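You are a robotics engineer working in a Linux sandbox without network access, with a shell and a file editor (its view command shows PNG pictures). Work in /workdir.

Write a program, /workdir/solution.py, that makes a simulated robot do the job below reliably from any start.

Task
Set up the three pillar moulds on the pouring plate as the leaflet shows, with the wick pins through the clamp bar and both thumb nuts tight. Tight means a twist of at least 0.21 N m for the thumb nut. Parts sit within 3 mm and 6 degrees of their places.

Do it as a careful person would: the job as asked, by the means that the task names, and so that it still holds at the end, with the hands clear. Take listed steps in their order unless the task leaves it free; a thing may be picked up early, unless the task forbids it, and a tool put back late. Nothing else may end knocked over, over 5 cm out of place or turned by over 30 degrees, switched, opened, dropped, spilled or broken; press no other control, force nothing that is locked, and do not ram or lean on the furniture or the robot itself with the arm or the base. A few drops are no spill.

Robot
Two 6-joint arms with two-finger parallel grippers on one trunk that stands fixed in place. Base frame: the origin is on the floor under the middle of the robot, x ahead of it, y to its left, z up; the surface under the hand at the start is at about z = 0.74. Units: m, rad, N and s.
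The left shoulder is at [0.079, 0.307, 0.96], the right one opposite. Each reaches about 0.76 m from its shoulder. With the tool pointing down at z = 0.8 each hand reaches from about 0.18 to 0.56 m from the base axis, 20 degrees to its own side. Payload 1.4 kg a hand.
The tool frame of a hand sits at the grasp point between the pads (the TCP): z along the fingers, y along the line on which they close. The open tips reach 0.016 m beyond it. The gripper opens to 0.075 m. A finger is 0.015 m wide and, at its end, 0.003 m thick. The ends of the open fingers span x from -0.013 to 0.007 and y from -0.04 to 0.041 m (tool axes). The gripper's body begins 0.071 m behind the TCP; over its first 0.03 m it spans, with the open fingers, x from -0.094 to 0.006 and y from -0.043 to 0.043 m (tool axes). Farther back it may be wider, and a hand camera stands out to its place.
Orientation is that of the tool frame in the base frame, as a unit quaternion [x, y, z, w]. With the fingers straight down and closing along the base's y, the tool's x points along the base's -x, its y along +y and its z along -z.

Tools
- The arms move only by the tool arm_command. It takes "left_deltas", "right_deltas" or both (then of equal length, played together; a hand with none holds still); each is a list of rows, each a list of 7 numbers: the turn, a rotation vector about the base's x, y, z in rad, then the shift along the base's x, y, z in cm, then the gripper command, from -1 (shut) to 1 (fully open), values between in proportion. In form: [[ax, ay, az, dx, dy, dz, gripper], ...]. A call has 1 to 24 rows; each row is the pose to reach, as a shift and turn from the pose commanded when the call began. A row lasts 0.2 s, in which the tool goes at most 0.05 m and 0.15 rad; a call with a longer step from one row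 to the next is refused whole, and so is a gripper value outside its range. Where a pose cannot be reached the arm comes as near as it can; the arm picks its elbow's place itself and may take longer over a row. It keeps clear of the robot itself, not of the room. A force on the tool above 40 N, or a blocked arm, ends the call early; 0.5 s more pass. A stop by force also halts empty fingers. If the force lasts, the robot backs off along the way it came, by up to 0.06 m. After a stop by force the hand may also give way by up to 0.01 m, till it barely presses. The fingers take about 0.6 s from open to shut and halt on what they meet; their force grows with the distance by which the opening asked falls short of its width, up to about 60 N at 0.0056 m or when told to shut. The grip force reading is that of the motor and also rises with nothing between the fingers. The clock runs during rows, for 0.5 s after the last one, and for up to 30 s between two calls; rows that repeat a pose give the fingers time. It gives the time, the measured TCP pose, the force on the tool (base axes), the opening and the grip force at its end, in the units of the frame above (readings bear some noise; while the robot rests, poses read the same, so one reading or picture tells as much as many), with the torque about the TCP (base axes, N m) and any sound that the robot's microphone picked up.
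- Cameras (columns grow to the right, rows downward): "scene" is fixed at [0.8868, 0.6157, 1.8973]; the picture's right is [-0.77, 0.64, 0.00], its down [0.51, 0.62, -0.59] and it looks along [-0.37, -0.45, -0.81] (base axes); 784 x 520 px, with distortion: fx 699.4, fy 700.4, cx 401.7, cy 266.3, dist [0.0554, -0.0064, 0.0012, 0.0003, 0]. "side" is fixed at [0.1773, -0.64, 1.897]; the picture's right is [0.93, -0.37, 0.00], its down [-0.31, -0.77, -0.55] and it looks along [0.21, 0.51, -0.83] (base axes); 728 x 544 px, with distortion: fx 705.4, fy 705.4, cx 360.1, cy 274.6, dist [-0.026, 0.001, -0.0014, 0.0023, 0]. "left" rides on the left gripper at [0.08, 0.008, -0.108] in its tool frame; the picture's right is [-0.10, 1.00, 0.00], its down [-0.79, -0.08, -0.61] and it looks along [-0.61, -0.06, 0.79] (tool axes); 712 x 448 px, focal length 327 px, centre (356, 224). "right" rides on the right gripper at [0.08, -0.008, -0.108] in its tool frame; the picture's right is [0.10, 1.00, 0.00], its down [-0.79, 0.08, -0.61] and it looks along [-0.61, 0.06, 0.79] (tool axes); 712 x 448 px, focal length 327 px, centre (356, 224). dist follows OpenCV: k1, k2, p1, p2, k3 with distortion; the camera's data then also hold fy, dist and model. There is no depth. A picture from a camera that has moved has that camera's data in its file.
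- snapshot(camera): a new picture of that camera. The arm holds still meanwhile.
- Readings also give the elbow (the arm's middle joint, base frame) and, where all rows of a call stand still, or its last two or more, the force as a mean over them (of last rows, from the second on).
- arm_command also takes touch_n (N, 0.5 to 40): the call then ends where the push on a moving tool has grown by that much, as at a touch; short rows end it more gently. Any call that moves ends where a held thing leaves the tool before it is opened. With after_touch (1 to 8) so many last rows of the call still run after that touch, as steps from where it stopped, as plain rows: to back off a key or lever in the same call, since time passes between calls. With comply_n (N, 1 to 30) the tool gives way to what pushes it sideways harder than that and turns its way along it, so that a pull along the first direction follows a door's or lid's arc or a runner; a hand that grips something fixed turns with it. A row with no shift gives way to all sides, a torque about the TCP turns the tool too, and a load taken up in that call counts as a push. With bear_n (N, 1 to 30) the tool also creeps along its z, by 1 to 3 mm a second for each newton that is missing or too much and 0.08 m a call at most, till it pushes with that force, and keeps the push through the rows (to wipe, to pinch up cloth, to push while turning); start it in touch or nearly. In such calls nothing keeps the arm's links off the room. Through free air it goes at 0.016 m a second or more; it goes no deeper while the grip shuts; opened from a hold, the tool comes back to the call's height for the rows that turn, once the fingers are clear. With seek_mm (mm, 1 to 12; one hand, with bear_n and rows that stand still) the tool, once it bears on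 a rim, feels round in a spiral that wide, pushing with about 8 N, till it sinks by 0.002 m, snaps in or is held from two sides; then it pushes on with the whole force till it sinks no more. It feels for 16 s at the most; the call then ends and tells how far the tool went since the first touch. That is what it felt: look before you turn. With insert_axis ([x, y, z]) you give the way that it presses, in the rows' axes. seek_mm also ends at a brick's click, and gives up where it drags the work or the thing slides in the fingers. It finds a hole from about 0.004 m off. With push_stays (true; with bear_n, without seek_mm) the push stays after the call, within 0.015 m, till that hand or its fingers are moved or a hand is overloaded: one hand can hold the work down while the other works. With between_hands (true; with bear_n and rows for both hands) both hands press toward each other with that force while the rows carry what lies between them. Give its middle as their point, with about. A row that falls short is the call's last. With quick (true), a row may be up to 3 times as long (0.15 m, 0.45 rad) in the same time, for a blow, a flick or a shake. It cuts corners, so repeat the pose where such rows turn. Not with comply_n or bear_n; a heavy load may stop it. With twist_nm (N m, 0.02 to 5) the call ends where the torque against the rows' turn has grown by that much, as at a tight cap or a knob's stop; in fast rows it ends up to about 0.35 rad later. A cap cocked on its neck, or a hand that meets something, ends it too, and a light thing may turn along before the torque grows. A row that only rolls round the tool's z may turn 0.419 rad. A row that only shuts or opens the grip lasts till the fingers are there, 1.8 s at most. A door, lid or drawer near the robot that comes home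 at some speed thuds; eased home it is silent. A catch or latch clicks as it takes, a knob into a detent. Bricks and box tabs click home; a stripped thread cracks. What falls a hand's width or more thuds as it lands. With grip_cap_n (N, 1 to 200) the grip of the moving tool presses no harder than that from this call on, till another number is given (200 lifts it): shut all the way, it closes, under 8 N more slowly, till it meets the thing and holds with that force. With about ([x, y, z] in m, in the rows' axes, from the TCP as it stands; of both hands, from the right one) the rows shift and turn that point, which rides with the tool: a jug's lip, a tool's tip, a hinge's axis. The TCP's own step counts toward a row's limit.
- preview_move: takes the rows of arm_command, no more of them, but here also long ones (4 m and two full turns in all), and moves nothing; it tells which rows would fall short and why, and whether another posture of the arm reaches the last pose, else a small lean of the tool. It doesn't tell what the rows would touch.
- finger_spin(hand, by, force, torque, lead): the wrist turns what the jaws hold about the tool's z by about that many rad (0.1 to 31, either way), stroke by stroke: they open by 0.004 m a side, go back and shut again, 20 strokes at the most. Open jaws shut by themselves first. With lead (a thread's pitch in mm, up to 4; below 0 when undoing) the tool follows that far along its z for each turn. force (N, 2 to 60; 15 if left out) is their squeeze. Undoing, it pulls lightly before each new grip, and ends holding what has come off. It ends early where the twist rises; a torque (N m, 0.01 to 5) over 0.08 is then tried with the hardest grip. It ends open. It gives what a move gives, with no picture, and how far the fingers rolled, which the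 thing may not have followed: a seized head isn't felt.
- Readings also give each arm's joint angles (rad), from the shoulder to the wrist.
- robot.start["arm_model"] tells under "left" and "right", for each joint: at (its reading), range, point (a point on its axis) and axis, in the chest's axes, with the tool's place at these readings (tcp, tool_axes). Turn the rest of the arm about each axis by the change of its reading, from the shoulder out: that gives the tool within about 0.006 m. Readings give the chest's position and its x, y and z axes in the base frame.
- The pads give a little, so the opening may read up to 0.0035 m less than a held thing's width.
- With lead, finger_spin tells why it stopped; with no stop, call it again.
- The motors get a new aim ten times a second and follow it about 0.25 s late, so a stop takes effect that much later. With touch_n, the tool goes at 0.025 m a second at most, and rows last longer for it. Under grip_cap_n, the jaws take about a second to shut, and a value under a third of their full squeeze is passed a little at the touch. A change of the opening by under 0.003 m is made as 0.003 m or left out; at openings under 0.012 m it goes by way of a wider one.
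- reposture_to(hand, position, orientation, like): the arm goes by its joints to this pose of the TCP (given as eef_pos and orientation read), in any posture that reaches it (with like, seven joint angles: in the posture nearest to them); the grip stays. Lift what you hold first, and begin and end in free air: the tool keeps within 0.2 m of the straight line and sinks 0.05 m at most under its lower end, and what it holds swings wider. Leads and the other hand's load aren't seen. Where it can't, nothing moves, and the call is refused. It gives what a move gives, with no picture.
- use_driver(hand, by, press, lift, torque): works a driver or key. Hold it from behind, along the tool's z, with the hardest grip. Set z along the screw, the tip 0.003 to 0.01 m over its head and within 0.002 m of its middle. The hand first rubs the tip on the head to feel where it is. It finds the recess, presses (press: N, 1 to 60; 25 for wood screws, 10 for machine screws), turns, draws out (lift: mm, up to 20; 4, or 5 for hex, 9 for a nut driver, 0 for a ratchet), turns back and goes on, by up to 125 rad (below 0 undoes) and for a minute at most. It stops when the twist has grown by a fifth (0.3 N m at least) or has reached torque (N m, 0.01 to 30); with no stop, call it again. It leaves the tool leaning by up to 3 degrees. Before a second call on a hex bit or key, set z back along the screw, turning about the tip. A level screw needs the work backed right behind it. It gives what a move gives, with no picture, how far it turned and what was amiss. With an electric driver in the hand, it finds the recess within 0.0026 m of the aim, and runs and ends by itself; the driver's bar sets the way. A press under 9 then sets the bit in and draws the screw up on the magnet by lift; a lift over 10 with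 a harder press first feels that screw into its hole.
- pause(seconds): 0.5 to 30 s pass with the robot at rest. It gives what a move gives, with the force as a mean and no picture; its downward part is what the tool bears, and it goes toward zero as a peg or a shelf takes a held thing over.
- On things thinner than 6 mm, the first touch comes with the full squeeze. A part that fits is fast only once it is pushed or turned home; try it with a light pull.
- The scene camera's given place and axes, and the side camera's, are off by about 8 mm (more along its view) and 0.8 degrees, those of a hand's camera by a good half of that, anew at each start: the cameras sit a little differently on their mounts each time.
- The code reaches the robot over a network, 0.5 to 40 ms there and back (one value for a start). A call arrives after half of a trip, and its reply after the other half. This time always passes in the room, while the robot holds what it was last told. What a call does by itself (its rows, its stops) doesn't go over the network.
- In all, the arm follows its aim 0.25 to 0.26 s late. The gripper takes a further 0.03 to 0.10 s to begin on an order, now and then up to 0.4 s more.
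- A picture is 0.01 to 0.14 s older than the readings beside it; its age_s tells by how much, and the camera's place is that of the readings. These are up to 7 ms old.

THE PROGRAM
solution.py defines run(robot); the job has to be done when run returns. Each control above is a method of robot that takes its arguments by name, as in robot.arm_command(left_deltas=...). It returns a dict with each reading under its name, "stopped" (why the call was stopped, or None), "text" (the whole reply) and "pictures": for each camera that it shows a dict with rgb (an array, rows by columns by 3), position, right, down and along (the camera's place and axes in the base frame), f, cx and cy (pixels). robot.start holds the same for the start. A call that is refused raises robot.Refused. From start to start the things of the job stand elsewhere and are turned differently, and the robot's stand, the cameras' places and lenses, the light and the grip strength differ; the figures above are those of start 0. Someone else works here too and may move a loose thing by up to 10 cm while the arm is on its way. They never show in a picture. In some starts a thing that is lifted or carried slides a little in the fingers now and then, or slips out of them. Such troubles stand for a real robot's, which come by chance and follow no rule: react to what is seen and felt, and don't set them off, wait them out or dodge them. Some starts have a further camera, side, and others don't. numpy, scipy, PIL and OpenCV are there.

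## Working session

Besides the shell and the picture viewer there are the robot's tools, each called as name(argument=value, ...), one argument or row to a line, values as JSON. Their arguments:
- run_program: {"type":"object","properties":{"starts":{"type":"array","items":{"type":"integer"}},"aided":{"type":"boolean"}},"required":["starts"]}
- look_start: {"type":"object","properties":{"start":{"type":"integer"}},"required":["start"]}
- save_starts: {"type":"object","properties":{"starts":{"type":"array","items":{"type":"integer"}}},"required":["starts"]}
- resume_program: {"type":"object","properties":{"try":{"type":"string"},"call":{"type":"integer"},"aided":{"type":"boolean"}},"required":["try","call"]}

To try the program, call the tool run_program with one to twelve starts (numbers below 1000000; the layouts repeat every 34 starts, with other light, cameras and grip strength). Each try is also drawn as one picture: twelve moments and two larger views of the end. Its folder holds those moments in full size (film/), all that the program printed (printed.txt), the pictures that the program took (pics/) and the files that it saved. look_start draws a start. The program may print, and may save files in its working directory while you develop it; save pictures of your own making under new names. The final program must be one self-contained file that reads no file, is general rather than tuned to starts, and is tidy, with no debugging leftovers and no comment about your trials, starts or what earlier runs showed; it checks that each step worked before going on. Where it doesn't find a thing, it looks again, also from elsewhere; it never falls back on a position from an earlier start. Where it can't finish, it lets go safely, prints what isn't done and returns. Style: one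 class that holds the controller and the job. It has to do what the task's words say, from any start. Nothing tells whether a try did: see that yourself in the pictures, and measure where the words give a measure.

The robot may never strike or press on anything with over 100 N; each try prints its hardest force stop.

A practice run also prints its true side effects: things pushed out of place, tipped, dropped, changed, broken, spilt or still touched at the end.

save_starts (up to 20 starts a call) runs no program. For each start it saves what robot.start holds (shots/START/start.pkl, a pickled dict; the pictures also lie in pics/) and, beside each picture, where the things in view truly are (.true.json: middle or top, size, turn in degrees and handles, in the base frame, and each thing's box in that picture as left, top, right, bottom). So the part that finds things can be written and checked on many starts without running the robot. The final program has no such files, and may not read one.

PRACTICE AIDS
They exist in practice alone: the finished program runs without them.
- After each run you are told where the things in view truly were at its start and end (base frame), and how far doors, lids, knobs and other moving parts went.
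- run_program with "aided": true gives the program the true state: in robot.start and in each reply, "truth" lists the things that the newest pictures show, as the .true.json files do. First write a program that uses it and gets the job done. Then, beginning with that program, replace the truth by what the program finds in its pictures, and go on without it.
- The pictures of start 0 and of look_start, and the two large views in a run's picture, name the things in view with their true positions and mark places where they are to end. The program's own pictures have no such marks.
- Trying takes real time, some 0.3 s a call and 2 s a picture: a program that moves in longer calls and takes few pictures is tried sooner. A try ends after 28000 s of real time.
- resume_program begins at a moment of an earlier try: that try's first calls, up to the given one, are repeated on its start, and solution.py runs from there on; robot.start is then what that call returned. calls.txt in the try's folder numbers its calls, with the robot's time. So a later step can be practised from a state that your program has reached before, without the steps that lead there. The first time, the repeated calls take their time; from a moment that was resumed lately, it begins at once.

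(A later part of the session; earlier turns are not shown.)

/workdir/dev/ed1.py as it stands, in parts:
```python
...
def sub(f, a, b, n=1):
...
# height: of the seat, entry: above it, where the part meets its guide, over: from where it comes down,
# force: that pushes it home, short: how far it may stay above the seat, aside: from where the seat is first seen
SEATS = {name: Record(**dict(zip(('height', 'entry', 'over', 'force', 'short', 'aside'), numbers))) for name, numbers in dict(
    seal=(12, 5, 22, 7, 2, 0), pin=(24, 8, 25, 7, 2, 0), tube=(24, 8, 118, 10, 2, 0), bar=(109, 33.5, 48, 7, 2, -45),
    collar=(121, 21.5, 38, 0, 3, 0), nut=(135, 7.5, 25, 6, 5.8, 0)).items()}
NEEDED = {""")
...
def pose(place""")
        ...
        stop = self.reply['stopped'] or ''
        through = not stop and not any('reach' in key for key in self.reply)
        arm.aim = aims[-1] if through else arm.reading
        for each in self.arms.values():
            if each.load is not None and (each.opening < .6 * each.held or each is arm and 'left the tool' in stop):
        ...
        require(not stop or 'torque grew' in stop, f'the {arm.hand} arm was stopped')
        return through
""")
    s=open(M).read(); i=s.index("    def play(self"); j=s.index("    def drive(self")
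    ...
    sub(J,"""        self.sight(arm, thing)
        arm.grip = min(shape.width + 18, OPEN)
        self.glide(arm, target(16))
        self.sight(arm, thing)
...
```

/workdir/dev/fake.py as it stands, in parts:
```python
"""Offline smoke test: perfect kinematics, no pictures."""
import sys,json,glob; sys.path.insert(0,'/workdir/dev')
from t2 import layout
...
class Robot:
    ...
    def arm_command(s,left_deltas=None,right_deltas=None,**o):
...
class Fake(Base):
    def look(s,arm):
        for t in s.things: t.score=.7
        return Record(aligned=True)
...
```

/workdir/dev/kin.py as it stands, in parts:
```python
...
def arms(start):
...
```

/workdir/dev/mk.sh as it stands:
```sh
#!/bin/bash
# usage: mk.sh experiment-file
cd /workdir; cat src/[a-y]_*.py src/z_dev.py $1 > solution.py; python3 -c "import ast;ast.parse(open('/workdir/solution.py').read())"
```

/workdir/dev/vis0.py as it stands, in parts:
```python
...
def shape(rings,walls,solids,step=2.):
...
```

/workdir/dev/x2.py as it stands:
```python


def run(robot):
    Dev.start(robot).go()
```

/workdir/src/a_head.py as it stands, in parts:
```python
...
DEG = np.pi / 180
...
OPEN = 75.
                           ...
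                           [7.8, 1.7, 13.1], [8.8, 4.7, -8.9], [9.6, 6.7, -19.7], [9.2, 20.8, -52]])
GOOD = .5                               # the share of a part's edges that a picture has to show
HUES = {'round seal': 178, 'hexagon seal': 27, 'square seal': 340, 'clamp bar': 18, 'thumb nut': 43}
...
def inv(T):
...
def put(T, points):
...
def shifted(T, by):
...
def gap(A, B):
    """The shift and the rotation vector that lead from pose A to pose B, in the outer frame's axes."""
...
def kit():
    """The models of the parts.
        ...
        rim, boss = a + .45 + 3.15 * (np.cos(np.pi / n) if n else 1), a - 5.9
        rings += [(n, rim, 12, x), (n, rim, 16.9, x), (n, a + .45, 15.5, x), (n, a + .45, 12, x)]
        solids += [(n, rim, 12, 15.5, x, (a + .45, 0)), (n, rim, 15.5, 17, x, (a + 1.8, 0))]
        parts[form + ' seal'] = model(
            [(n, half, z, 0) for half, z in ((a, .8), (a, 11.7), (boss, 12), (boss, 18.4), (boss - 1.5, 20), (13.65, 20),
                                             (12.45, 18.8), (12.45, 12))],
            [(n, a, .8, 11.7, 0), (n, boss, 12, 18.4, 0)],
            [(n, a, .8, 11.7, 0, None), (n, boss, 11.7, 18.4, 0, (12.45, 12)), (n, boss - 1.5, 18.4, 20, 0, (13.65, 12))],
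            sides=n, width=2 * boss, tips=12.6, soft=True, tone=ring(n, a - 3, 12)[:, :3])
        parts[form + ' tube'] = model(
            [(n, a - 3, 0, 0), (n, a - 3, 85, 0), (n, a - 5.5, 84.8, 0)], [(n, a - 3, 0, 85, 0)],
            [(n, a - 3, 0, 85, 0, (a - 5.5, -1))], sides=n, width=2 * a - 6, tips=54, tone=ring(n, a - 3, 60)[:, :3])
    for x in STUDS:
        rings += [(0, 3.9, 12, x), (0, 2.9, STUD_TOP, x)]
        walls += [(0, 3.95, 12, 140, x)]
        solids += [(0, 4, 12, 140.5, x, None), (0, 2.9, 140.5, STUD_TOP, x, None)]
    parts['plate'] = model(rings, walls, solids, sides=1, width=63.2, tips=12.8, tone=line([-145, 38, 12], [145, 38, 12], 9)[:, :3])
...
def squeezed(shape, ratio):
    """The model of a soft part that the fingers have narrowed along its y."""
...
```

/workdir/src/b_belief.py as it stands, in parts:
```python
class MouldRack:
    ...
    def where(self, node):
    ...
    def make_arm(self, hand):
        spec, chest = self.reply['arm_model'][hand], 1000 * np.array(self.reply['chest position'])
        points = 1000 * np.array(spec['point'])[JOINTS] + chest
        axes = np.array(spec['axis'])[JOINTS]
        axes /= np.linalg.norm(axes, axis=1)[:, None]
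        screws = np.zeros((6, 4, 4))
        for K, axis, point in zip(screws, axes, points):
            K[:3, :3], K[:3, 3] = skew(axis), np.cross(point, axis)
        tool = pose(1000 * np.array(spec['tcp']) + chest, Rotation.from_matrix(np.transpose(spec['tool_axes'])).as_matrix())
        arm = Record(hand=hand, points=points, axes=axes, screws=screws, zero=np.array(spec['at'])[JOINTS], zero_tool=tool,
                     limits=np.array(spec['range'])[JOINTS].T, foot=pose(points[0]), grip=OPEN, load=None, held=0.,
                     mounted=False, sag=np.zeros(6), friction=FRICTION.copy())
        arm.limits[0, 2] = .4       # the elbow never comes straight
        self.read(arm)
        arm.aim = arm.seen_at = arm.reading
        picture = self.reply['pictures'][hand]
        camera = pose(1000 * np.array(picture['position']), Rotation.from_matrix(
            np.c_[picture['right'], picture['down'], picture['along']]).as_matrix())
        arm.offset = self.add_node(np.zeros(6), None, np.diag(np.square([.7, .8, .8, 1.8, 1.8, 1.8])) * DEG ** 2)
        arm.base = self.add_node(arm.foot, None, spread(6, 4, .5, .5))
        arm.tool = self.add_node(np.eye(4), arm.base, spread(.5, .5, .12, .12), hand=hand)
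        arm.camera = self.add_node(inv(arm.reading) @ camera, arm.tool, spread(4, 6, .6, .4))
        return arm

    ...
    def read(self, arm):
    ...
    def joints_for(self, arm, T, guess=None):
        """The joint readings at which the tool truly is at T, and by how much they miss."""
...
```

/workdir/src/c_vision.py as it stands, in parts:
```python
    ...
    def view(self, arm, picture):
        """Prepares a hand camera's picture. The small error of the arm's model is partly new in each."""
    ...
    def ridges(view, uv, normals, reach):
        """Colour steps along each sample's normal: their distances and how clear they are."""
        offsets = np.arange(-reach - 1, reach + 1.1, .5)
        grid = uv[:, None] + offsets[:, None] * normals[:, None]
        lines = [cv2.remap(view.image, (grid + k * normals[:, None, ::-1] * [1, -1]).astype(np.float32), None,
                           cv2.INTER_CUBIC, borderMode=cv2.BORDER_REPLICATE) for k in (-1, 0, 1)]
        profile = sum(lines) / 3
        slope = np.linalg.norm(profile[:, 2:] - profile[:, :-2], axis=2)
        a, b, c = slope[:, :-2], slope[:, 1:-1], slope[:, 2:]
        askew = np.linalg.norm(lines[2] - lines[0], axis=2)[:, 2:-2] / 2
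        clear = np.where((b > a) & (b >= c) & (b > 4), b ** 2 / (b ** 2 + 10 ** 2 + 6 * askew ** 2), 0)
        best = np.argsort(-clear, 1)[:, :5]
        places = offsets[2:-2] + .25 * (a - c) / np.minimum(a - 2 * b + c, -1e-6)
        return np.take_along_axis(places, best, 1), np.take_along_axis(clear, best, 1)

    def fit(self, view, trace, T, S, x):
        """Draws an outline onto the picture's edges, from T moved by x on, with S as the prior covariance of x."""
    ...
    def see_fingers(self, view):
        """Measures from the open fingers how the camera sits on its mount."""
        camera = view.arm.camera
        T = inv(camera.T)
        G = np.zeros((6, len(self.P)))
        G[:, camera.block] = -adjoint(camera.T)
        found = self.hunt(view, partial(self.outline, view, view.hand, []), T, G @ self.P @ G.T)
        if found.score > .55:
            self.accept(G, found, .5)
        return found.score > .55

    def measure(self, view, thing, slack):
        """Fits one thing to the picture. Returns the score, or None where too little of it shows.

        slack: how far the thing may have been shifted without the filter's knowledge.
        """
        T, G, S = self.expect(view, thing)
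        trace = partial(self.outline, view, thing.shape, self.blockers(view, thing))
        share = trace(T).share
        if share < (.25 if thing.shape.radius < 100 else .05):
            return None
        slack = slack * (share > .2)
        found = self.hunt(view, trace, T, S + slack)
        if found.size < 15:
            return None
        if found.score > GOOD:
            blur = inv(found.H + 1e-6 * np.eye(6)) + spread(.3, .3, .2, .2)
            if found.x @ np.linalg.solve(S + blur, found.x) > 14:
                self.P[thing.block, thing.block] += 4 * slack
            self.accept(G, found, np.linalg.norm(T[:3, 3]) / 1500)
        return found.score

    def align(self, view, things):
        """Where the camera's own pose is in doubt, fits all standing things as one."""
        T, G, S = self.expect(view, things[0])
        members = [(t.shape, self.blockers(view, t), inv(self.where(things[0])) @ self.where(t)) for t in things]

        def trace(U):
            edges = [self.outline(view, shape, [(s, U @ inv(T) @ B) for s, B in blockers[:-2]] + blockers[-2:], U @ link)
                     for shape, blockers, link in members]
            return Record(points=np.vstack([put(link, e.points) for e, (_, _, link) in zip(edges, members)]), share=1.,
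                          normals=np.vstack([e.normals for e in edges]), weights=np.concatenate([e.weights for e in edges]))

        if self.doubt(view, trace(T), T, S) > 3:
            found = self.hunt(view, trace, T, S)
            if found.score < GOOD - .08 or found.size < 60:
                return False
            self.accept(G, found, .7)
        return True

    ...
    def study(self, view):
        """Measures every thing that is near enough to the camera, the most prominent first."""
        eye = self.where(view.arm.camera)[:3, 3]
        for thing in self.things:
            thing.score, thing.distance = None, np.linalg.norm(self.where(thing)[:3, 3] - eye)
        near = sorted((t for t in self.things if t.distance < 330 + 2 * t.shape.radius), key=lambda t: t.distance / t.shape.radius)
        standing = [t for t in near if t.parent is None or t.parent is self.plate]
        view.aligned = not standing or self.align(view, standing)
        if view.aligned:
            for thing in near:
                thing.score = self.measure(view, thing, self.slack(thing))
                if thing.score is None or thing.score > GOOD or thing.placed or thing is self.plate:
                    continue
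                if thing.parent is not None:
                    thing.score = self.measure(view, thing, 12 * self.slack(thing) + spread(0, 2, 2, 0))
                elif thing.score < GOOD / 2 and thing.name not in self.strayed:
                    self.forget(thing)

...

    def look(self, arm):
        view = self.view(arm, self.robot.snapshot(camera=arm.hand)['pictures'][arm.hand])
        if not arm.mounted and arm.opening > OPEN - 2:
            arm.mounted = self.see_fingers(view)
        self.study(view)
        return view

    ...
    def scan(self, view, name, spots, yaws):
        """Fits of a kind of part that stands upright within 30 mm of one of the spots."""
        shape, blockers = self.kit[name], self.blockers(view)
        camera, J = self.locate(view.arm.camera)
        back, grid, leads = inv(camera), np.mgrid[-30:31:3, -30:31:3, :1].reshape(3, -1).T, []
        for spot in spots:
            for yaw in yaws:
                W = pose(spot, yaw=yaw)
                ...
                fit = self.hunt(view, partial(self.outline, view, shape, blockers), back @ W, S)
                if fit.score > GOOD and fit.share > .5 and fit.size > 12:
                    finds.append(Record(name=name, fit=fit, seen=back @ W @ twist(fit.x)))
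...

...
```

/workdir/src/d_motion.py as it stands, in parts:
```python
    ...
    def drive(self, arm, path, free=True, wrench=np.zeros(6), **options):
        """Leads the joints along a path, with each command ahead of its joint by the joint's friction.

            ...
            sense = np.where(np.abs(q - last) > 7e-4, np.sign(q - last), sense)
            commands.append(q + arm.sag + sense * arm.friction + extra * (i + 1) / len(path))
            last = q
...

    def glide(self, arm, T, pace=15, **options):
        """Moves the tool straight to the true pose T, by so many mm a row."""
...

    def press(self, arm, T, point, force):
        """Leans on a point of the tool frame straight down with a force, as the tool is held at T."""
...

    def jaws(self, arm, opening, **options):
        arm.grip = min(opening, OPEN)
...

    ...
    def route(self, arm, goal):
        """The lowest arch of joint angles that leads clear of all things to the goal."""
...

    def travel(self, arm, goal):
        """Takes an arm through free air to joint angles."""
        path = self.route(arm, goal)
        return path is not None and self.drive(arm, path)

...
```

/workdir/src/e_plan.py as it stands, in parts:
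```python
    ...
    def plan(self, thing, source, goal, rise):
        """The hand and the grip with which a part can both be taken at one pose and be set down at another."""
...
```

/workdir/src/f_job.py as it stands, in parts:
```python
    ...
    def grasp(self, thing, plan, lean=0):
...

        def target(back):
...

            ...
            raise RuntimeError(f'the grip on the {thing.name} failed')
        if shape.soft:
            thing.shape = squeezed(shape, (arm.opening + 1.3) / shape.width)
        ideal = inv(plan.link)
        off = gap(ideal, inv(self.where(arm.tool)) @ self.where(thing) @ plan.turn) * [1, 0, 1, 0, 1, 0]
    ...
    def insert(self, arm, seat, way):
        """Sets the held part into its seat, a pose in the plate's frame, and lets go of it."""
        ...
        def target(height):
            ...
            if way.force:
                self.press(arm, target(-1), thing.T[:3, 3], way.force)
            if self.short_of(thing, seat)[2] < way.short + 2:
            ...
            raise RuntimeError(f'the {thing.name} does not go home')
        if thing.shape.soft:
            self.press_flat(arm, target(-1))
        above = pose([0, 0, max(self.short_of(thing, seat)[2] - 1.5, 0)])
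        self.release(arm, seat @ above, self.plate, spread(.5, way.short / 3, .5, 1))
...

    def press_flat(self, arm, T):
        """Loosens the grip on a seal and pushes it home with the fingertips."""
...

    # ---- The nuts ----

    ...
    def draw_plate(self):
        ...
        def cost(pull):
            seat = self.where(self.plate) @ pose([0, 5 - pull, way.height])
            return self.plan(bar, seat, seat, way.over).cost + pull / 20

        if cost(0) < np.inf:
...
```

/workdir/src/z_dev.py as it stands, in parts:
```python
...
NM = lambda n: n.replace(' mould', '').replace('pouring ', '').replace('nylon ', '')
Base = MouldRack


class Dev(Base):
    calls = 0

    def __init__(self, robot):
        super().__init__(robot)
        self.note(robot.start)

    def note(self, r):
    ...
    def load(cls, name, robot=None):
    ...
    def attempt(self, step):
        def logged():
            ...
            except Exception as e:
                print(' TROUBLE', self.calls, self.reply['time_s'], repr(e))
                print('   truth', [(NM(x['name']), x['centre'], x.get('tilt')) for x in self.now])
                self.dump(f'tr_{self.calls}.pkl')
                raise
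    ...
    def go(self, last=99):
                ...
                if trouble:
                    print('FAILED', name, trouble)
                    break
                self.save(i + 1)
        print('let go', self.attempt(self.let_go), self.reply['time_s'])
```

resume_program(
  try="030_start23",
  call=129,
  aided=true,
)

```text
start 23: the program ran to its end; ended at 237 s after 7 calls; force stops 0; side effects: none; picture: runs/031_start23/film.png
truly, at the start (base frame, m): pouring plate middle [0.565, 0.295, 0.822], turned -92.0 degrees; hexagon seal middle [0.511, 0.526, 0.761], turned -92.0 degrees; wick pin middle [0.614, 0.613, 0.805], turned -92.0 degrees; hexagon mould tube middle [0.398, 0.069, 0.793], turned -92.0 degrees; round seal middle [0.411, 0.529, 0.761], turned -92.0 degrees; wick pin middle [0.514, 0.616, 0.805], turned -92.0 degrees; round mould tube middle [0.598, 0.063, 0.793], turned -92.0 degrees; square seal middle [0.611, 0.523, 0.761], turned -92.0 degrees; wick pin middle [0.414, 0.619, 0.805], turned -92.0 degrees; square mould tube middle [0.498, 0.066, 0.793], turned -92.0 degrees; clamp bar middle [0.441, 0.269, 0.757], turned -73.0 degrees; nylon collar middle [0.395, -0.021, 0.755], turned -92.0 degrees; nylon collar middle [0.46, -0.023, 0.755], turned -92.0 degrees; thumb nut middle [0.53, -0.025, 0.758], turned -92.0 degrees; thumb nut middle [0.6, -0.027, 0.758], turned -92.0 degrees; pillar mould work board middle [0.505, 0.296, 0.745], turned -92.0 degrees
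truly, at the end (base frame, m): pouring plate middle [0.509, 0.295, 0.822], turned -91.0 degrees; hexagon seal middle [0.51, 0.373, 0.773], turned -91.0 degrees; wick pin middle [0.614, 0.613, 0.805], turned -92.0 degrees; hexagon mould tube middle [0.398, 0.069, 0.793], turned -92.0 degrees; round seal middle [0.509, 0.295, 0.774], turned -72.0 degrees; wick pin middle [0.514, 0.616, 0.805], turned -92.0 degrees; round mould tube middle [0.598, 0.063, 0.793], turned -92.0 degrees; square seal middle [0.611, 0.523, 0.761], turned -92.0 degrees; wick pin middle [0.414, 0.619, 0.805], turned -92.0 degrees; square mould tube middle [0.498, 0.066, 0.793], turned -92.0 degrees; clamp bar middle [0.396, 0.3, 0.757], turned 88.0 degrees; nylon collar middle [0.395, -0.021, 0.755], turned -92.0 degrees; nylon collar middle [0.46, -0.023, 0.755], turned -92.0 degrees; thumb nut middle [0.53, -0.025, 0.758], turned -92.0 degrees; thumb nut middle [0.6, -0.027, 0.758], turned -92.0 degrees; pillar mould work board middle [0.505, 0.296, 0.745], turned -92.0 degrees
q [-0.08  0.93  1.22  0.96  1.55  0.92] qaim [-0.08  0.98  1.24  0.95  1.58  0.92] limits [[-2.58 -1.54  0.4  -1.54  0.03 -2.06]
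 [ 3.02  2.06  3.05  1.54  3.11  2.06]]
RAW {} None [0.2, 2.0, 6.3] aim-reading [ -9.63   2.57 -22.82] [19.67 48.18  1.31] 41.5
RAW {'left hand out of reach, approached as far as the arm can': "row 1 (row 1: the arm can't take that pose from this posture; short by 0.0 m and 0.052 rad)"} None [-0.7, -0.2, 0.7] aim-reading [-10.03   3.07 -24.62] [23.18 50.1   1.27] 47.4
RAW {} None [0.1, 0.3, 0.2] aim-reading [ -9.93   3.07 -24.62] [21.43 49.14  1.29] 47.4
after [1.4  0.49 6.08] [20.13 41.21  2.11] sag [ 1.03 -1.53 -6.84  3.8  -0.29 -0.27]
time_s: 234.9
left_eef_pos: [0.5103, 0.2951, 0.8335]
left_orientation: [-0.476, 0.879, -0.034, 0.025]
left_ft_force: [0.5, -1.0, 0.6]
left_wrist_torque: [0.0, -0.01, -0.01]
left_width: 0.0474
left_finger_force: 0.1
left_joint angles: [-0.082, 0.826, 0.0, 1.248, 0.995, 1.527, 0.913]
left_elbow: [0.2727, 0.3181, 1.139]
right_eef_pos: [0.2423, -0.4543, 1.0314]
right_orientation: [0.342, 0.935, -0.035, 0.089]
right_ft_force: [0.1, -0.9, 0.1]
right_wrist_torque: [0.01, -0.02, 0.03]
right_width: 0.075
right_finger_force: 0.1
right_joint angles: [-0.7, -0.115, 0.0, 1.712, 1.353, 1.574, 0.0]
right_elbow: [0.0521, -0.2931, 1.222]
chest position: [-0.0001, 0.0001, 0.9598]
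chest axes: [[1.0, 0.0, 0.0], [0.0, 1.0, 0.0], [0.0, 0.0, 1.0]]
repost [0.1 0.7 0.3] [-1.87 -0.93  2.66]
glide err [-0.61 -0.22 -0.45] [ 1.04 -1.73 -2.65]
glide err [-1.55  0.95 -2.12] [-1.28  6.24  2.54]
```

```bash
cd /workdir; cat > dev/x4.py <<'EOF'


def run(robot):
    m = Dev.load('/workdir/runs/030_start23/lk_129.pkl', robot)
    arm = m.arms['left']
    def show(tag):
        print(tag, {a: b for a, b in m.reply.items() if 'reach' in a}, m.reply['left_ft_force'], m.reply['left_wrist_torque'], 'aim-reading', gap(arm.reading, arm.aim)[:3], gap(arm.reading, arm.aim)[3:] * 1000, round(arm.opening, 1))
    def raw(grip, n=2):
        arm.grip = grip
        m.reply = robot.arm_command(left_deltas=[[0, 0, 0, 0, 0, 0, 2 * grip / 75 - 1]] * n); m.read(arm)
    arm.load = None
    q0 = arm.q.copy(); T0 = m.where(arm.tool)
    for name, w in (('press4', [0, 0, -4, 0, 0, 0]), ('twist', [0, 0, 0, 0, 0, -250]), ('side', [4, 0, 0, 0, 0, 0]), ('none', [0] * 6)):
        m.drive(arm, [arm.q] * 3, free=False, wrench=np.array(w, float)); show(name + ' strained')
        raw(52); show(name + ' opened')
        m.glide(arm, shifted(m.where(arm.tool), [0, 0, 30]), free=False); show(name + ' up')
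        m.glide(arm, shifted(T0, [0, 0, 3]), free=False); show(name + ' down')
        raw(0, 6); show(name + ' shut')
EOF
dev/mk.sh dev/x4.py
```

```text
(no output)
```

resume_program(
  try="030_start23",
  call=129,
  aided=true,
)

```text
start 23: the program ran to its end; ended at 259 s after 20 calls; force stops 0; side effects: mr seal round is still touched; picture: runs/032_start23/film.png
truly, at the start (base frame, m): pouring plate middle [0.565, 0.295, 0.822], turned -92.0 degrees; hexagon seal middle [0.511, 0.526, 0.761], turned -92.0 degrees; wick pin middle [0.614, 0.613, 0.805], turned -92.0 degrees; hexagon mould tube middle [0.398, 0.069, 0.793], turned -92.0 degrees; round seal middle [0.411, 0.529, 0.761], turned -92.0 degrees; wick pin middle [0.514, 0.616, 0.805], turned -92.0 degrees; round mould tube middle [0.598, 0.063, 0.793], turned -92.0 degrees; square seal middle [0.611, 0.523, 0.761], turned -92.0 degrees; wick pin middle [0.414, 0.619, 0.805], turned -92.0 degrees; square mould tube middle [0.498, 0.066, 0.793], turned -92.0 degrees; clamp bar middle [0.441, 0.269, 0.757], turned -73.0 degrees; nylon collar middle [0.395, -0.021, 0.755], turned -92.0 degrees; nylon collar middle [0.46, -0.023, 0.755], turned -92.0 degrees; thumb nut middle [0.53, -0.025, 0.758], turned -92.0 degrees; thumb nut middle [0.6, -0.027, 0.758], turned -92.0 degrees; pillar mould work board middle [0.505, 0.296, 0.745], turned -92.0 degrees
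truly, at the end (base frame, m): pouring plate middle [0.51, 0.295, 0.822], turned -91.0 degrees; hexagon seal middle [0.511, 0.373, 0.773], turned -91.0 degrees; wick pin middle [0.614, 0.613, 0.805], turned -92.0 degrees; hexagon mould tube middle [0.398, 0.069, 0.793], turned -92.0 degrees; round seal middle [0.51, 0.295, 0.774], turned -72.0 degrees; wick pin middle [0.514, 0.616, 0.805], turned -92.0 degrees; round mould tube middle [0.598, 0.063, 0.793], turned -92.0 degrees; square seal middle [0.611, 0.523, 0.761], turned -92.0 degrees; wick pin middle [0.414, 0.619, 0.805], turned -92.0 degrees; square mould tube middle [0.498, 0.066, 0.793], turned -92.0 degrees; clamp bar middle [0.396, 0.3, 0.757], turned 88.0 degrees; nylon collar middle [0.395, -0.021, 0.755], turned -92.0 degrees; nylon collar middle [0.46, -0.023, 0.755], turned -92.0 degrees; thumb nut middle [0.53, -0.025, 0.758], turned -92.0 degrees; thumb nut middle [0.6, -0.027, 0.758], turned -92.0 degrees; pillar mould work board middle [0.505, 0.296, 0.745], turned -92.0 degrees
press4 strained {} [1.2, -0.3, 4.9] [-0.02, 0.02, 0.02] aim-reading [ -3.86   2.14 -10.79] [14.32 18.65 -1.61] 41.5
press4 opened {} [-0.2, 0.8, 0.6] [-0.02, -0.04, 0.0] aim-reading [ -3.76   2.24 -11.79] [17.83 20.56 -1.6 ] 51.3
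press4 up {} [0.3, 0.0, 0.0] [0.01, 0.0, -0.04] aim-reading [ 2.59 -0.76  6.55] [  0.54 -10.54  -1.31] 51.5
press4 down {} [2.5, 0.0, -0.3] [0.01, 0.04, 0.01] aim-reading [-0.95 -1.45 -3.89] [ 2.32  7.86 -5.74] 51.5
press4 shut {} [-0.2, 0.3, 0.6] [0.01, 0.01, 0.03] aim-reading [ 0.65 -0.35 -1.09] [ 3.41  1.68 -2.18] 41.8
twist strained {} [-3.2, -0.5, -0.3] [-0.02, -0.02, 0.08] aim-reading [ 1.02 -0.18  2.22] [ -1.78  -5.89 -17.79] 41.8
twist opened {} [-0.5, 0.2, 0.1] [0.02, 0.05, 0.01] aim-reading [ 0.62 -0.38  2.12] [  0.76  -2.21 -13.31] 51.9
twist up {} [-0.7, 0.3, -0.1] [0.01, -0.01, 0.0] aim-reading [ 1.58 -0.96  6.65] [ 2.31 -9.63 -3.05] 51.9
twist down {} [2.2, 0.3, 0.6] [0.01, 0.06, -0.02] aim-reading [-1.65  0.09 -3.59] [2.2  7.93 1.35] 51.9
twist shut {} [-0.5, -0.2, 0.4] [-0.01, -0.01, 0.0] aim-reading [ 0.25 -0.31 -1.69] [ 1.72 -3.7   3.17] 42.0
side strained {} [-3.4, 0.2, -0.2] [-0.02, 0.09, 0.03] aim-reading [28.7   0.69  8.77] [   1.23 -116.5    12.94] 41.8
side opened {} [-3.3, 0.9, -0.2] [-0.02, 0.01, 0.01] aim-reading [23.2   0.39  8.67] [  2.26 -93.18  10.17] 52.0
side up {} [-0.2, 0.4, -1.4] [0.0, -0.03, 0.04] aim-reading [ 1.14 -0.97  5.74] [-0.42 -8.79 -1.36] 51.9
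side down {} [-3.4, 0.0, 0.2] [-0.01, 0.02, 0.02] aim-reading [ 0.7  -0.68 -1.85] [-2.15  0.42 -1.32] 51.9
side shut {} [-1.1, 0.1, 1.0] [0.02, -0.03, -0.01] aim-reading [ 0.3  -0.68 -1.35] [-0.39  1.37 -1.31] 41.8
none strained {} [-1.4, -0.7, -0.7] [-0.02, -0.03, -0.03] aim-reading [ 1.63 -0.19  2.04] [ 0.08 -4.59 -1.31] 42.0
none opened {} [0.3, 0.2, -0.2] [0.01, 0.0, 0.01] aim-reading [ 1.43 -0.09  2.24] [-2.64 -3.79 -1.35] 52.0
none up {} [-0.4, 0.4, -0.5] [0.02, 0.01, 0.0] aim-reading [ 1.78 -0.36  6.25] [  0.52 -10.54  -1.31] 52.0
none down {} [-0.7, -0.1, 0.8] [0.01, 0.04, -0.01] aim-reading [-1.65 -0.44 -2.9 ] [-3.51  8.27 -0.28] 52.0
none shut {} [0.5, -0.2, 1.9] [0.02, 0.0, -0.06] aim-reading [-0.75 -0.04 -3.1 ] [-5.1   2.84 -0.24] 42.0
```

```bash
cd /workdir; cat > /tmp/e.py <<'EOF'
import sys; sys.path.insert(0,'/workdir/dev')
from ed1 import sub
H,B,V,M,P,J,Z=['src/'+n+'.py' for n in 'a_head b_belief c_vision d_motion e_plan f_job z_dev'.split()]
# 1 scores
sub(H,"GOOD = .5                               # the share of a part's edges that a picture has to show",
      "GOOD = .72                              # how clearly a part's edges have to show, against the camera's usual")
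sub(B,"mounted=False, sag","mounted=False, adrift=False, clarity=.6, sag")
sub(V,"clear = np.where((b > a) & (b >= c) & (b > 4), b ** 2 / (b ** 2 + 10 ** 2 + 6 * askew ** 2), 0)",
      "clear = np.where((b > a) & (b >= c) & (b > 3), b ** 2 / (b ** 2 + 7 ** 2 + 6 * askew ** 2), 0)")
sub(V,"""        if found.score > GOOD:
            blur""","""        score = found.score / view.arm.clarity
        if score > GOOD:
            view.arm.clarity += .04 * (found.score - view.arm.clarity)
            blur""")
sub(V,"""/ 1500)
        return found.score""","""/ 1500)
        return score""")
sub(V,"if found.score < GOOD - .08 or found.size < 60:","if found.score < .64 * view.arm.clarity or found.size < 60:")
sub(V,"if fit.score > GOOD and fit.share","if fit.score > min(.51, .82 * view.arm.clarity) and fit.share")
# 2 soft seal
sub(V,"""        eye = self.where(view.arm.camera)[:3, 3]
        for thing in self.things:
""","""        eye, load = self.where(view.arm.camera)[:3, 3], view.arm.load
        if load is not None and load.shape.soft:
            load.shape = squeezed(self.kit[load.name], (view.arm.opening + .6) / load.shape.width)
        for thing in self.things:
""")
sub(J,"""        if shape.soft:
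            thing.shape = squeezed(shape, (arm.opening + 1.3) / shape.width)
""","")
sub(J,"arm.grip = min(shape.width + 18, OPEN)\n        self.glide(arm, target(16))","arm.grip = min(shape.width + (8 if shape.soft else 18), OPEN)\n        self.glide(arm, target(16))")
sub(H,"tips=12.6, soft=True","tips=12.9, soft=True")
# 3 resync
sub(M,"""        through = not stop and not any('reach' in key for key in self.reply)
        arm.aim = aims[-1] if through else arm.reading
""","""        short = any('reach' in key for key in self.reply)
        arm.aim, arm.adrift = arm.reading if stop else aims[-1], not stop and (short or arm.adrift)
""")
sub(M,"        return through\n","        return not stop and not short\n")
sub(M,"""        path = self.route(arm, goal)
""","""        if arm.adrift:
            self.anchor(arm)
        path = self.route(arm, goal)
""")
sub(M,"""    def travel(self""","""    def anchor(self, arm):
        \"\"\"Commands an arm to where it is, since a row that fell short leaves its commanded pose unknown.\"\"\"
        aim = arm.reading
        self.reply = self.robot.reposture_to(hand=arm.hand, position=(aim[:3, 3] / 1000).tolist(), like=self.reply[arm.hand + '_joint angles'],
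                                             orientation=Rotation.from_matrix(aim[:3, :3]).as_quat().tolist())
        self.read(arm)
        arm.aim, arm.adrift, arm.sag = aim, False, np.zeros(6)

    def travel(self""")
# 4 twist
sub(M,"extra * (i + 1) / len(path))","extra * min(1, (i + 1) / min(len(path), 4)))")
s=open(M).read(); i=s.index("    def press(self"); j=s.index("    def jaws(self")
s=s[:i]+'''    def press(self, arm, T, point, force, rock=0.):
        """Leans on a point of the tool frame straight down with a force, and rocks it round the vertical, as the tool is held at T."""
        pivot, push = pose(put(T, point[None])[0]), np.array([0, 0, -force])
        yaws = rock * np.array([0, 0, 0, 0] + ([1, 1, 1, 0, -1, -1, -1, 0] * 2 if rock else []))
        path = self.joints_for(arm, np.array([pivot @ pose(yaw=yaw) @ inv(pivot) @ T for yaw in yaws]), arm.q)[0]
        return self.drive(arm, path, free=False, wrench=np.r_[push, np.cross(T[:3, :3] @ point, push)])

'''+s[j:]
open(M,'w').write(s)
s=open(J).read(); i=s.index("    def press_flat"); j=s.index("    # ---- The nuts")
open(J,'w').write(s[:i]+s[j:])
sub(J,"""        if thing.shape.soft:
            self.press_flat(arm, target(-1))
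""","")
sub(J,"self.press(arm, target(-1), thing.T[:3, 3], way.force)","self.press(arm, target(-1), thing.T[:3, 3], way.force, way.rock * (2.5 if thing.shape.sides else 8) * DEG)")
sub(H,"""# force: that pushes it home, short: how far it may stay above the seat, aside: from where the seat is first seen
SEATS = {name: Record(**dict(zip(('height', 'entry', 'over', 'force', 'short', 'aside'), numbers))) for name, numbers in dict(
    seal=(12, 5, 22, 7, 2, 0), pin=(24, 8, 25, 7, 2, 0), tube=(24, 8, 118, 10, 2, 0), bar=(109, 33.5, 48, 7, 2, -45),
    collar=(121, 21.5, 38, 0, 3, 0), nut=(135, 7.5, 25, 6, 5.8, 0)).items()}""",
"""# force: that pushes it home, rock: whether it is rocked meanwhile, short: how far it may stay above the seat,
# aside: from where the seat is first seen
SEATS = {name: Record(**dict(zip(('height', 'entry', 'over', 'force', 'rock', 'short', 'aside'), numbers))) for name, numbers in dict(
    seal=(12, 5, 22, 7, 1, 2, 0), pin=(24, 8, 25, 5, 0, 2, 0), tube=(24, 8, 118, 10, 1, 2, 0), bar=(109, 33.5, 48, 7, 0, 2, -45),
    collar=(121, 21.5, 38, 0, 0, 3, 0), nut=(135, 7.5, 25, 6, 0, 5.8, 0)).items()}""")
# 5 draw
sub(J,"""            seat = self.where(self.plate) @ pose([0, 5 - pull, way.height])
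            return self.plan(bar, seat, seat, way.over).cost + pull / 20
""","""            W = self.where(self.plate) @ pose([0, 5 - pull, 0])
            return self.plan(bar, W @ pose([0, -115, 0]), W @ pose([0, 0, way.height]), way.over).cost + pull / 40
""")
sub(Z,"""                print('   truth', [(NM(x['name']), x['centre'], x.get('tilt')) for x in self.now])
""","""                open('truth.txt', 'a').write(f"{self.calls} {[(NM(x['name']), x['centre'], x.get('tilt')) for x in self.now]}\\n")
""")
sub(Z,"""    def look(self, arm):
""","""    def anchor(self, arm):
        self.calls += 1
        print('  ANCHOR', self.calls)
        super().anchor(arm)

    def look(self, arm):
""")
EOF
python3 /tmp/e.py; pkill -f fake.py; tail -12 /tmp/fake_all.txt | cut -c1-200; python3 dev/fake.py 6 10 14 18 | cut -c1-250
```

```text
22 [458. 139.] pull 0 calls 325 t 606.1 cpu 21 hsL0 rsL0 ssL10 wpL10 wpL0 wpL0 htL10 rtL30 stL20 cbL0 ccL20 ccL20 tnL30 tnR20 ~L0/150 ~L20/120 ~L0/150 ~L20/120 ~L0/150
23 [565. 294.] pull 60 calls 332 t 622.4 cpu 25 cbL0 ppL10 hsL50 rsL0 ssL30 wpL20 wpL10 wpL40 htL10 rtL30 stL20 cbL0 ccL20 ccL20 tnL30 tnL40 ~L10/150 ~L10/150 ~L10/150 ~L10/150 ~L10/150
24 [515. 151.] pull 0 calls 341 t 609.1 cpu 22 hsL0 rsL0 ssL10 wpL20 wpL10 wpL20 htL30 rtL40 stL30 cbL20 ccL30 ccL30 tnL40 tnR30 ~L10/150 ~L30/90 ~L10/150 ~L30/90 ~L10/150
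25 [414. 230.] pull 0 calls 319 t 601.5 cpu 23 hsL0 rsL0 ssL0 wpL0 wpL0 wpL0 htL0 rtL10 stL0 cbL0 ccL0 ccL10 tnL10 tnL20 ~L0/150 ~L0/150 ~L0/150 ~L0/150 ~L0/150
26 [511. 182.] pull 0 calls 325 t 599.1 cpu 20 hsL0 rsL0 ssL10 wpL20 wpL10 wpL20 htL10 rtL30 stL30 cbL0 ccL20 ccL20 tnL30 tnR30 ~L10/150 ~L30/120 ~L10/150 ~L30/120 ~L10/150
27 [466.  55.] pull 0 calls 331 t 657.9 cpu 23 hsL0 rsL0 ssL20 wpL10 wpL10 wpL20 htL20 rtR30 stR30 cbL20 ccL40 ccR10 tnL50 tnR20 ~L10/150 ~R10/150 ~L10/150 ~R10/150 ~L10/150
28 [508.  80.] pull 0 calls 337 t 652.7 cpu 20 hsL50 rsL10 ssL20 wpL10 wpL20 wpL20 htL40 rtR40 stR40 cbL30 ccL40 ccR20 tnL50 tnR20 ~L10/150 ~R30/120 ~L10/150 ~R30/120 ~L10/150
29 [411. 192.] pull 0 calls 320 t 602.8 cpu 23 hsL0 rsL0 ssL0 wpL0 wpL0 wpL0 htL0 rtL20 stL10 cbL0 ccL10 ccL10 tnL20 tnR20 ~L0/150 ~L10/150 ~L0/150 ~L10/150 ~L0/150
30 [413. 254.] pull 0 calls 320 t 596.6 cpu 22 hsL0 rsL0 ssL0 wpL10 wpL0 wpL0 htL0 rtL10 stL0 cbL0 ccL0 ccL0 tnL10 tnL20 ~L0/150 ~L0/150 ~L0/150 ~L0/150 ~L0/150
31 [458. 180.] pull 0 calls 318 t 605.8 cpu 20 hsL0 rsL0 ssL10 wpL10 wpL0 wpL0 htL0 rtL30 stL20 cbL0 ccL20 ccL20 tnL30 tnR30 ~L0/150 ~L10/150 ~L0/150 ~L10/150 ~L0/150
32 [508. 280.] pull 12 calls 324 t 608.2 cpu 22 ppL0 hsL0 rsL0 ssL20 wpL10 wpL30 wpL10 htL10 rtL20 stL20 cbL0 ccL10 ccL20 tnL20 tnL30 ~L10/150 ~L10/150 ~L10/150 ~L10/150 ~L10/150
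33 [464. 230.] pull 0 calls 316 t 592.8 cpu 21 hsL0 rsL0 ssL10 wpL20 wpL10 wpL0 htL0 rtL20 stL10 cbL0 ccL10 ccL10 tnL20 tnL30 ~L0/150 ~L10/150 ~L0/150 ~L10/150 ~L0/150Traceback (most recent call last):
  File "/workdir/dev/fake.py", line 59, in <module>
    m=world(k); t0=time.time(); m.run()
                                ~~~~~^^
  File "<string>", line 1334, in run
  File "/workdir/dev/fake.py", line 44, in attempt
    return super().attempt(logged)
           ~~~~~~~~~~~~~~~^^^^^^^^
  File "<string>", line 1318, in attempt
  File "<string>", line 1309, in catch_up
  File "<string>", line 792, in find
  File "<string>", line 777, in in_sight
AttributeError: 'types.SimpleNamespace' object has no attribute 'arm'
```

```bash
cd /workdir; sed -i 's/t.score=.7$/t.score=1./' dev/fake.py; (python3 dev/fake.py 6 14 > /tmp/f1.txt &  python3 dev/fake.py 10 18 > /tmp/f2.txt; wait); cut -c1-250 /tmp/f1.txt /tmp/f2.txt
```

```text
6 [551. 145.] pull 60 calls 342 t 656.8 cpu 44 cbL0 ppL10 hsL0 rsL0 ssL20 wpL10 wpL10 wpL30 htL10 rtL50 stL30 cbL0 ccL30 ccL30 tnL50 tnR30 ~L10/150 ~L30/120 ~L10/150 ~L30/120 ~L10/150
14 [563.  41.] pull 40 calls 339 t 648.1 cpu 38 ppL30 hsL50 rsL20 ssL30 wpL10 wpL20 wpL30 htL40 rtR40 stR30 cbR40 ccR50 ccR20 tnR50 tnR20 ~L20/120 ~R30/120 ~L20/120 ~R30/120 ~L20/120
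10 [557. 148.] pull 64 calls 335 t 657.9 cpu 44 ppL20 hsL0 rsL0 ssL20 wpL10 wpL10 wpL30 htL10 rtR50 stL30 cbL0 ccL30 ccL30 tnL50 tnR30 ~L10/150 ~L30/120 ~L10/150 ~L30/120 ~L10/150
18 [510. 275.] pull 12 calls 329 t 644.1 cpu 42 cbL0 ppL10 hsL0 rsL0 ssL20 wpL10 wpL30 wpL10 htL10 rtL20 stL20 cbL0 ccL10 ccL20 tnL20 tnL30 ~L10/150 ~L10/150 ~L10/150 ~L10/150 ~L10/150
```

```bash
cd /workdir; df -h /workdir | tail -1; du -sh runs; cat > /tmp/e.py <<'EOF'
import sys; sys.path.insert(0,'/workdir/dev')
from ed1 import sub
Z='src/z_dev.py'
sub(Z,"Base = MouldRack\n","""Base = MouldRack
say = print


def print(*a, **k):
    if os.getcwd() == '/workdir':
        return say(*a, **k)
    with open('log.txt', 'a') as f:
        say(*a, file=f)
""")
sub(Z,"                    print('FAILED', name, trouble)\n","                    print('FAILED', name, trouble)\n                    say('FAILED', name, trouble)\n")
sub(Z,"                print(' TROUBLE', self.calls, self.reply['time_s'], repr(e))\n","                print(' TROUBLE', self.calls, self.reply['time_s'], repr(e))\n                say('TROUBLE', self.calls, str(e)[:60])\n")
EOF
python3 /tmp/e.py; dev/mk.sh dev/x2.py
```

```text
/dev/vda        252G  2.6G   79G   4% /
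860M	runs
```

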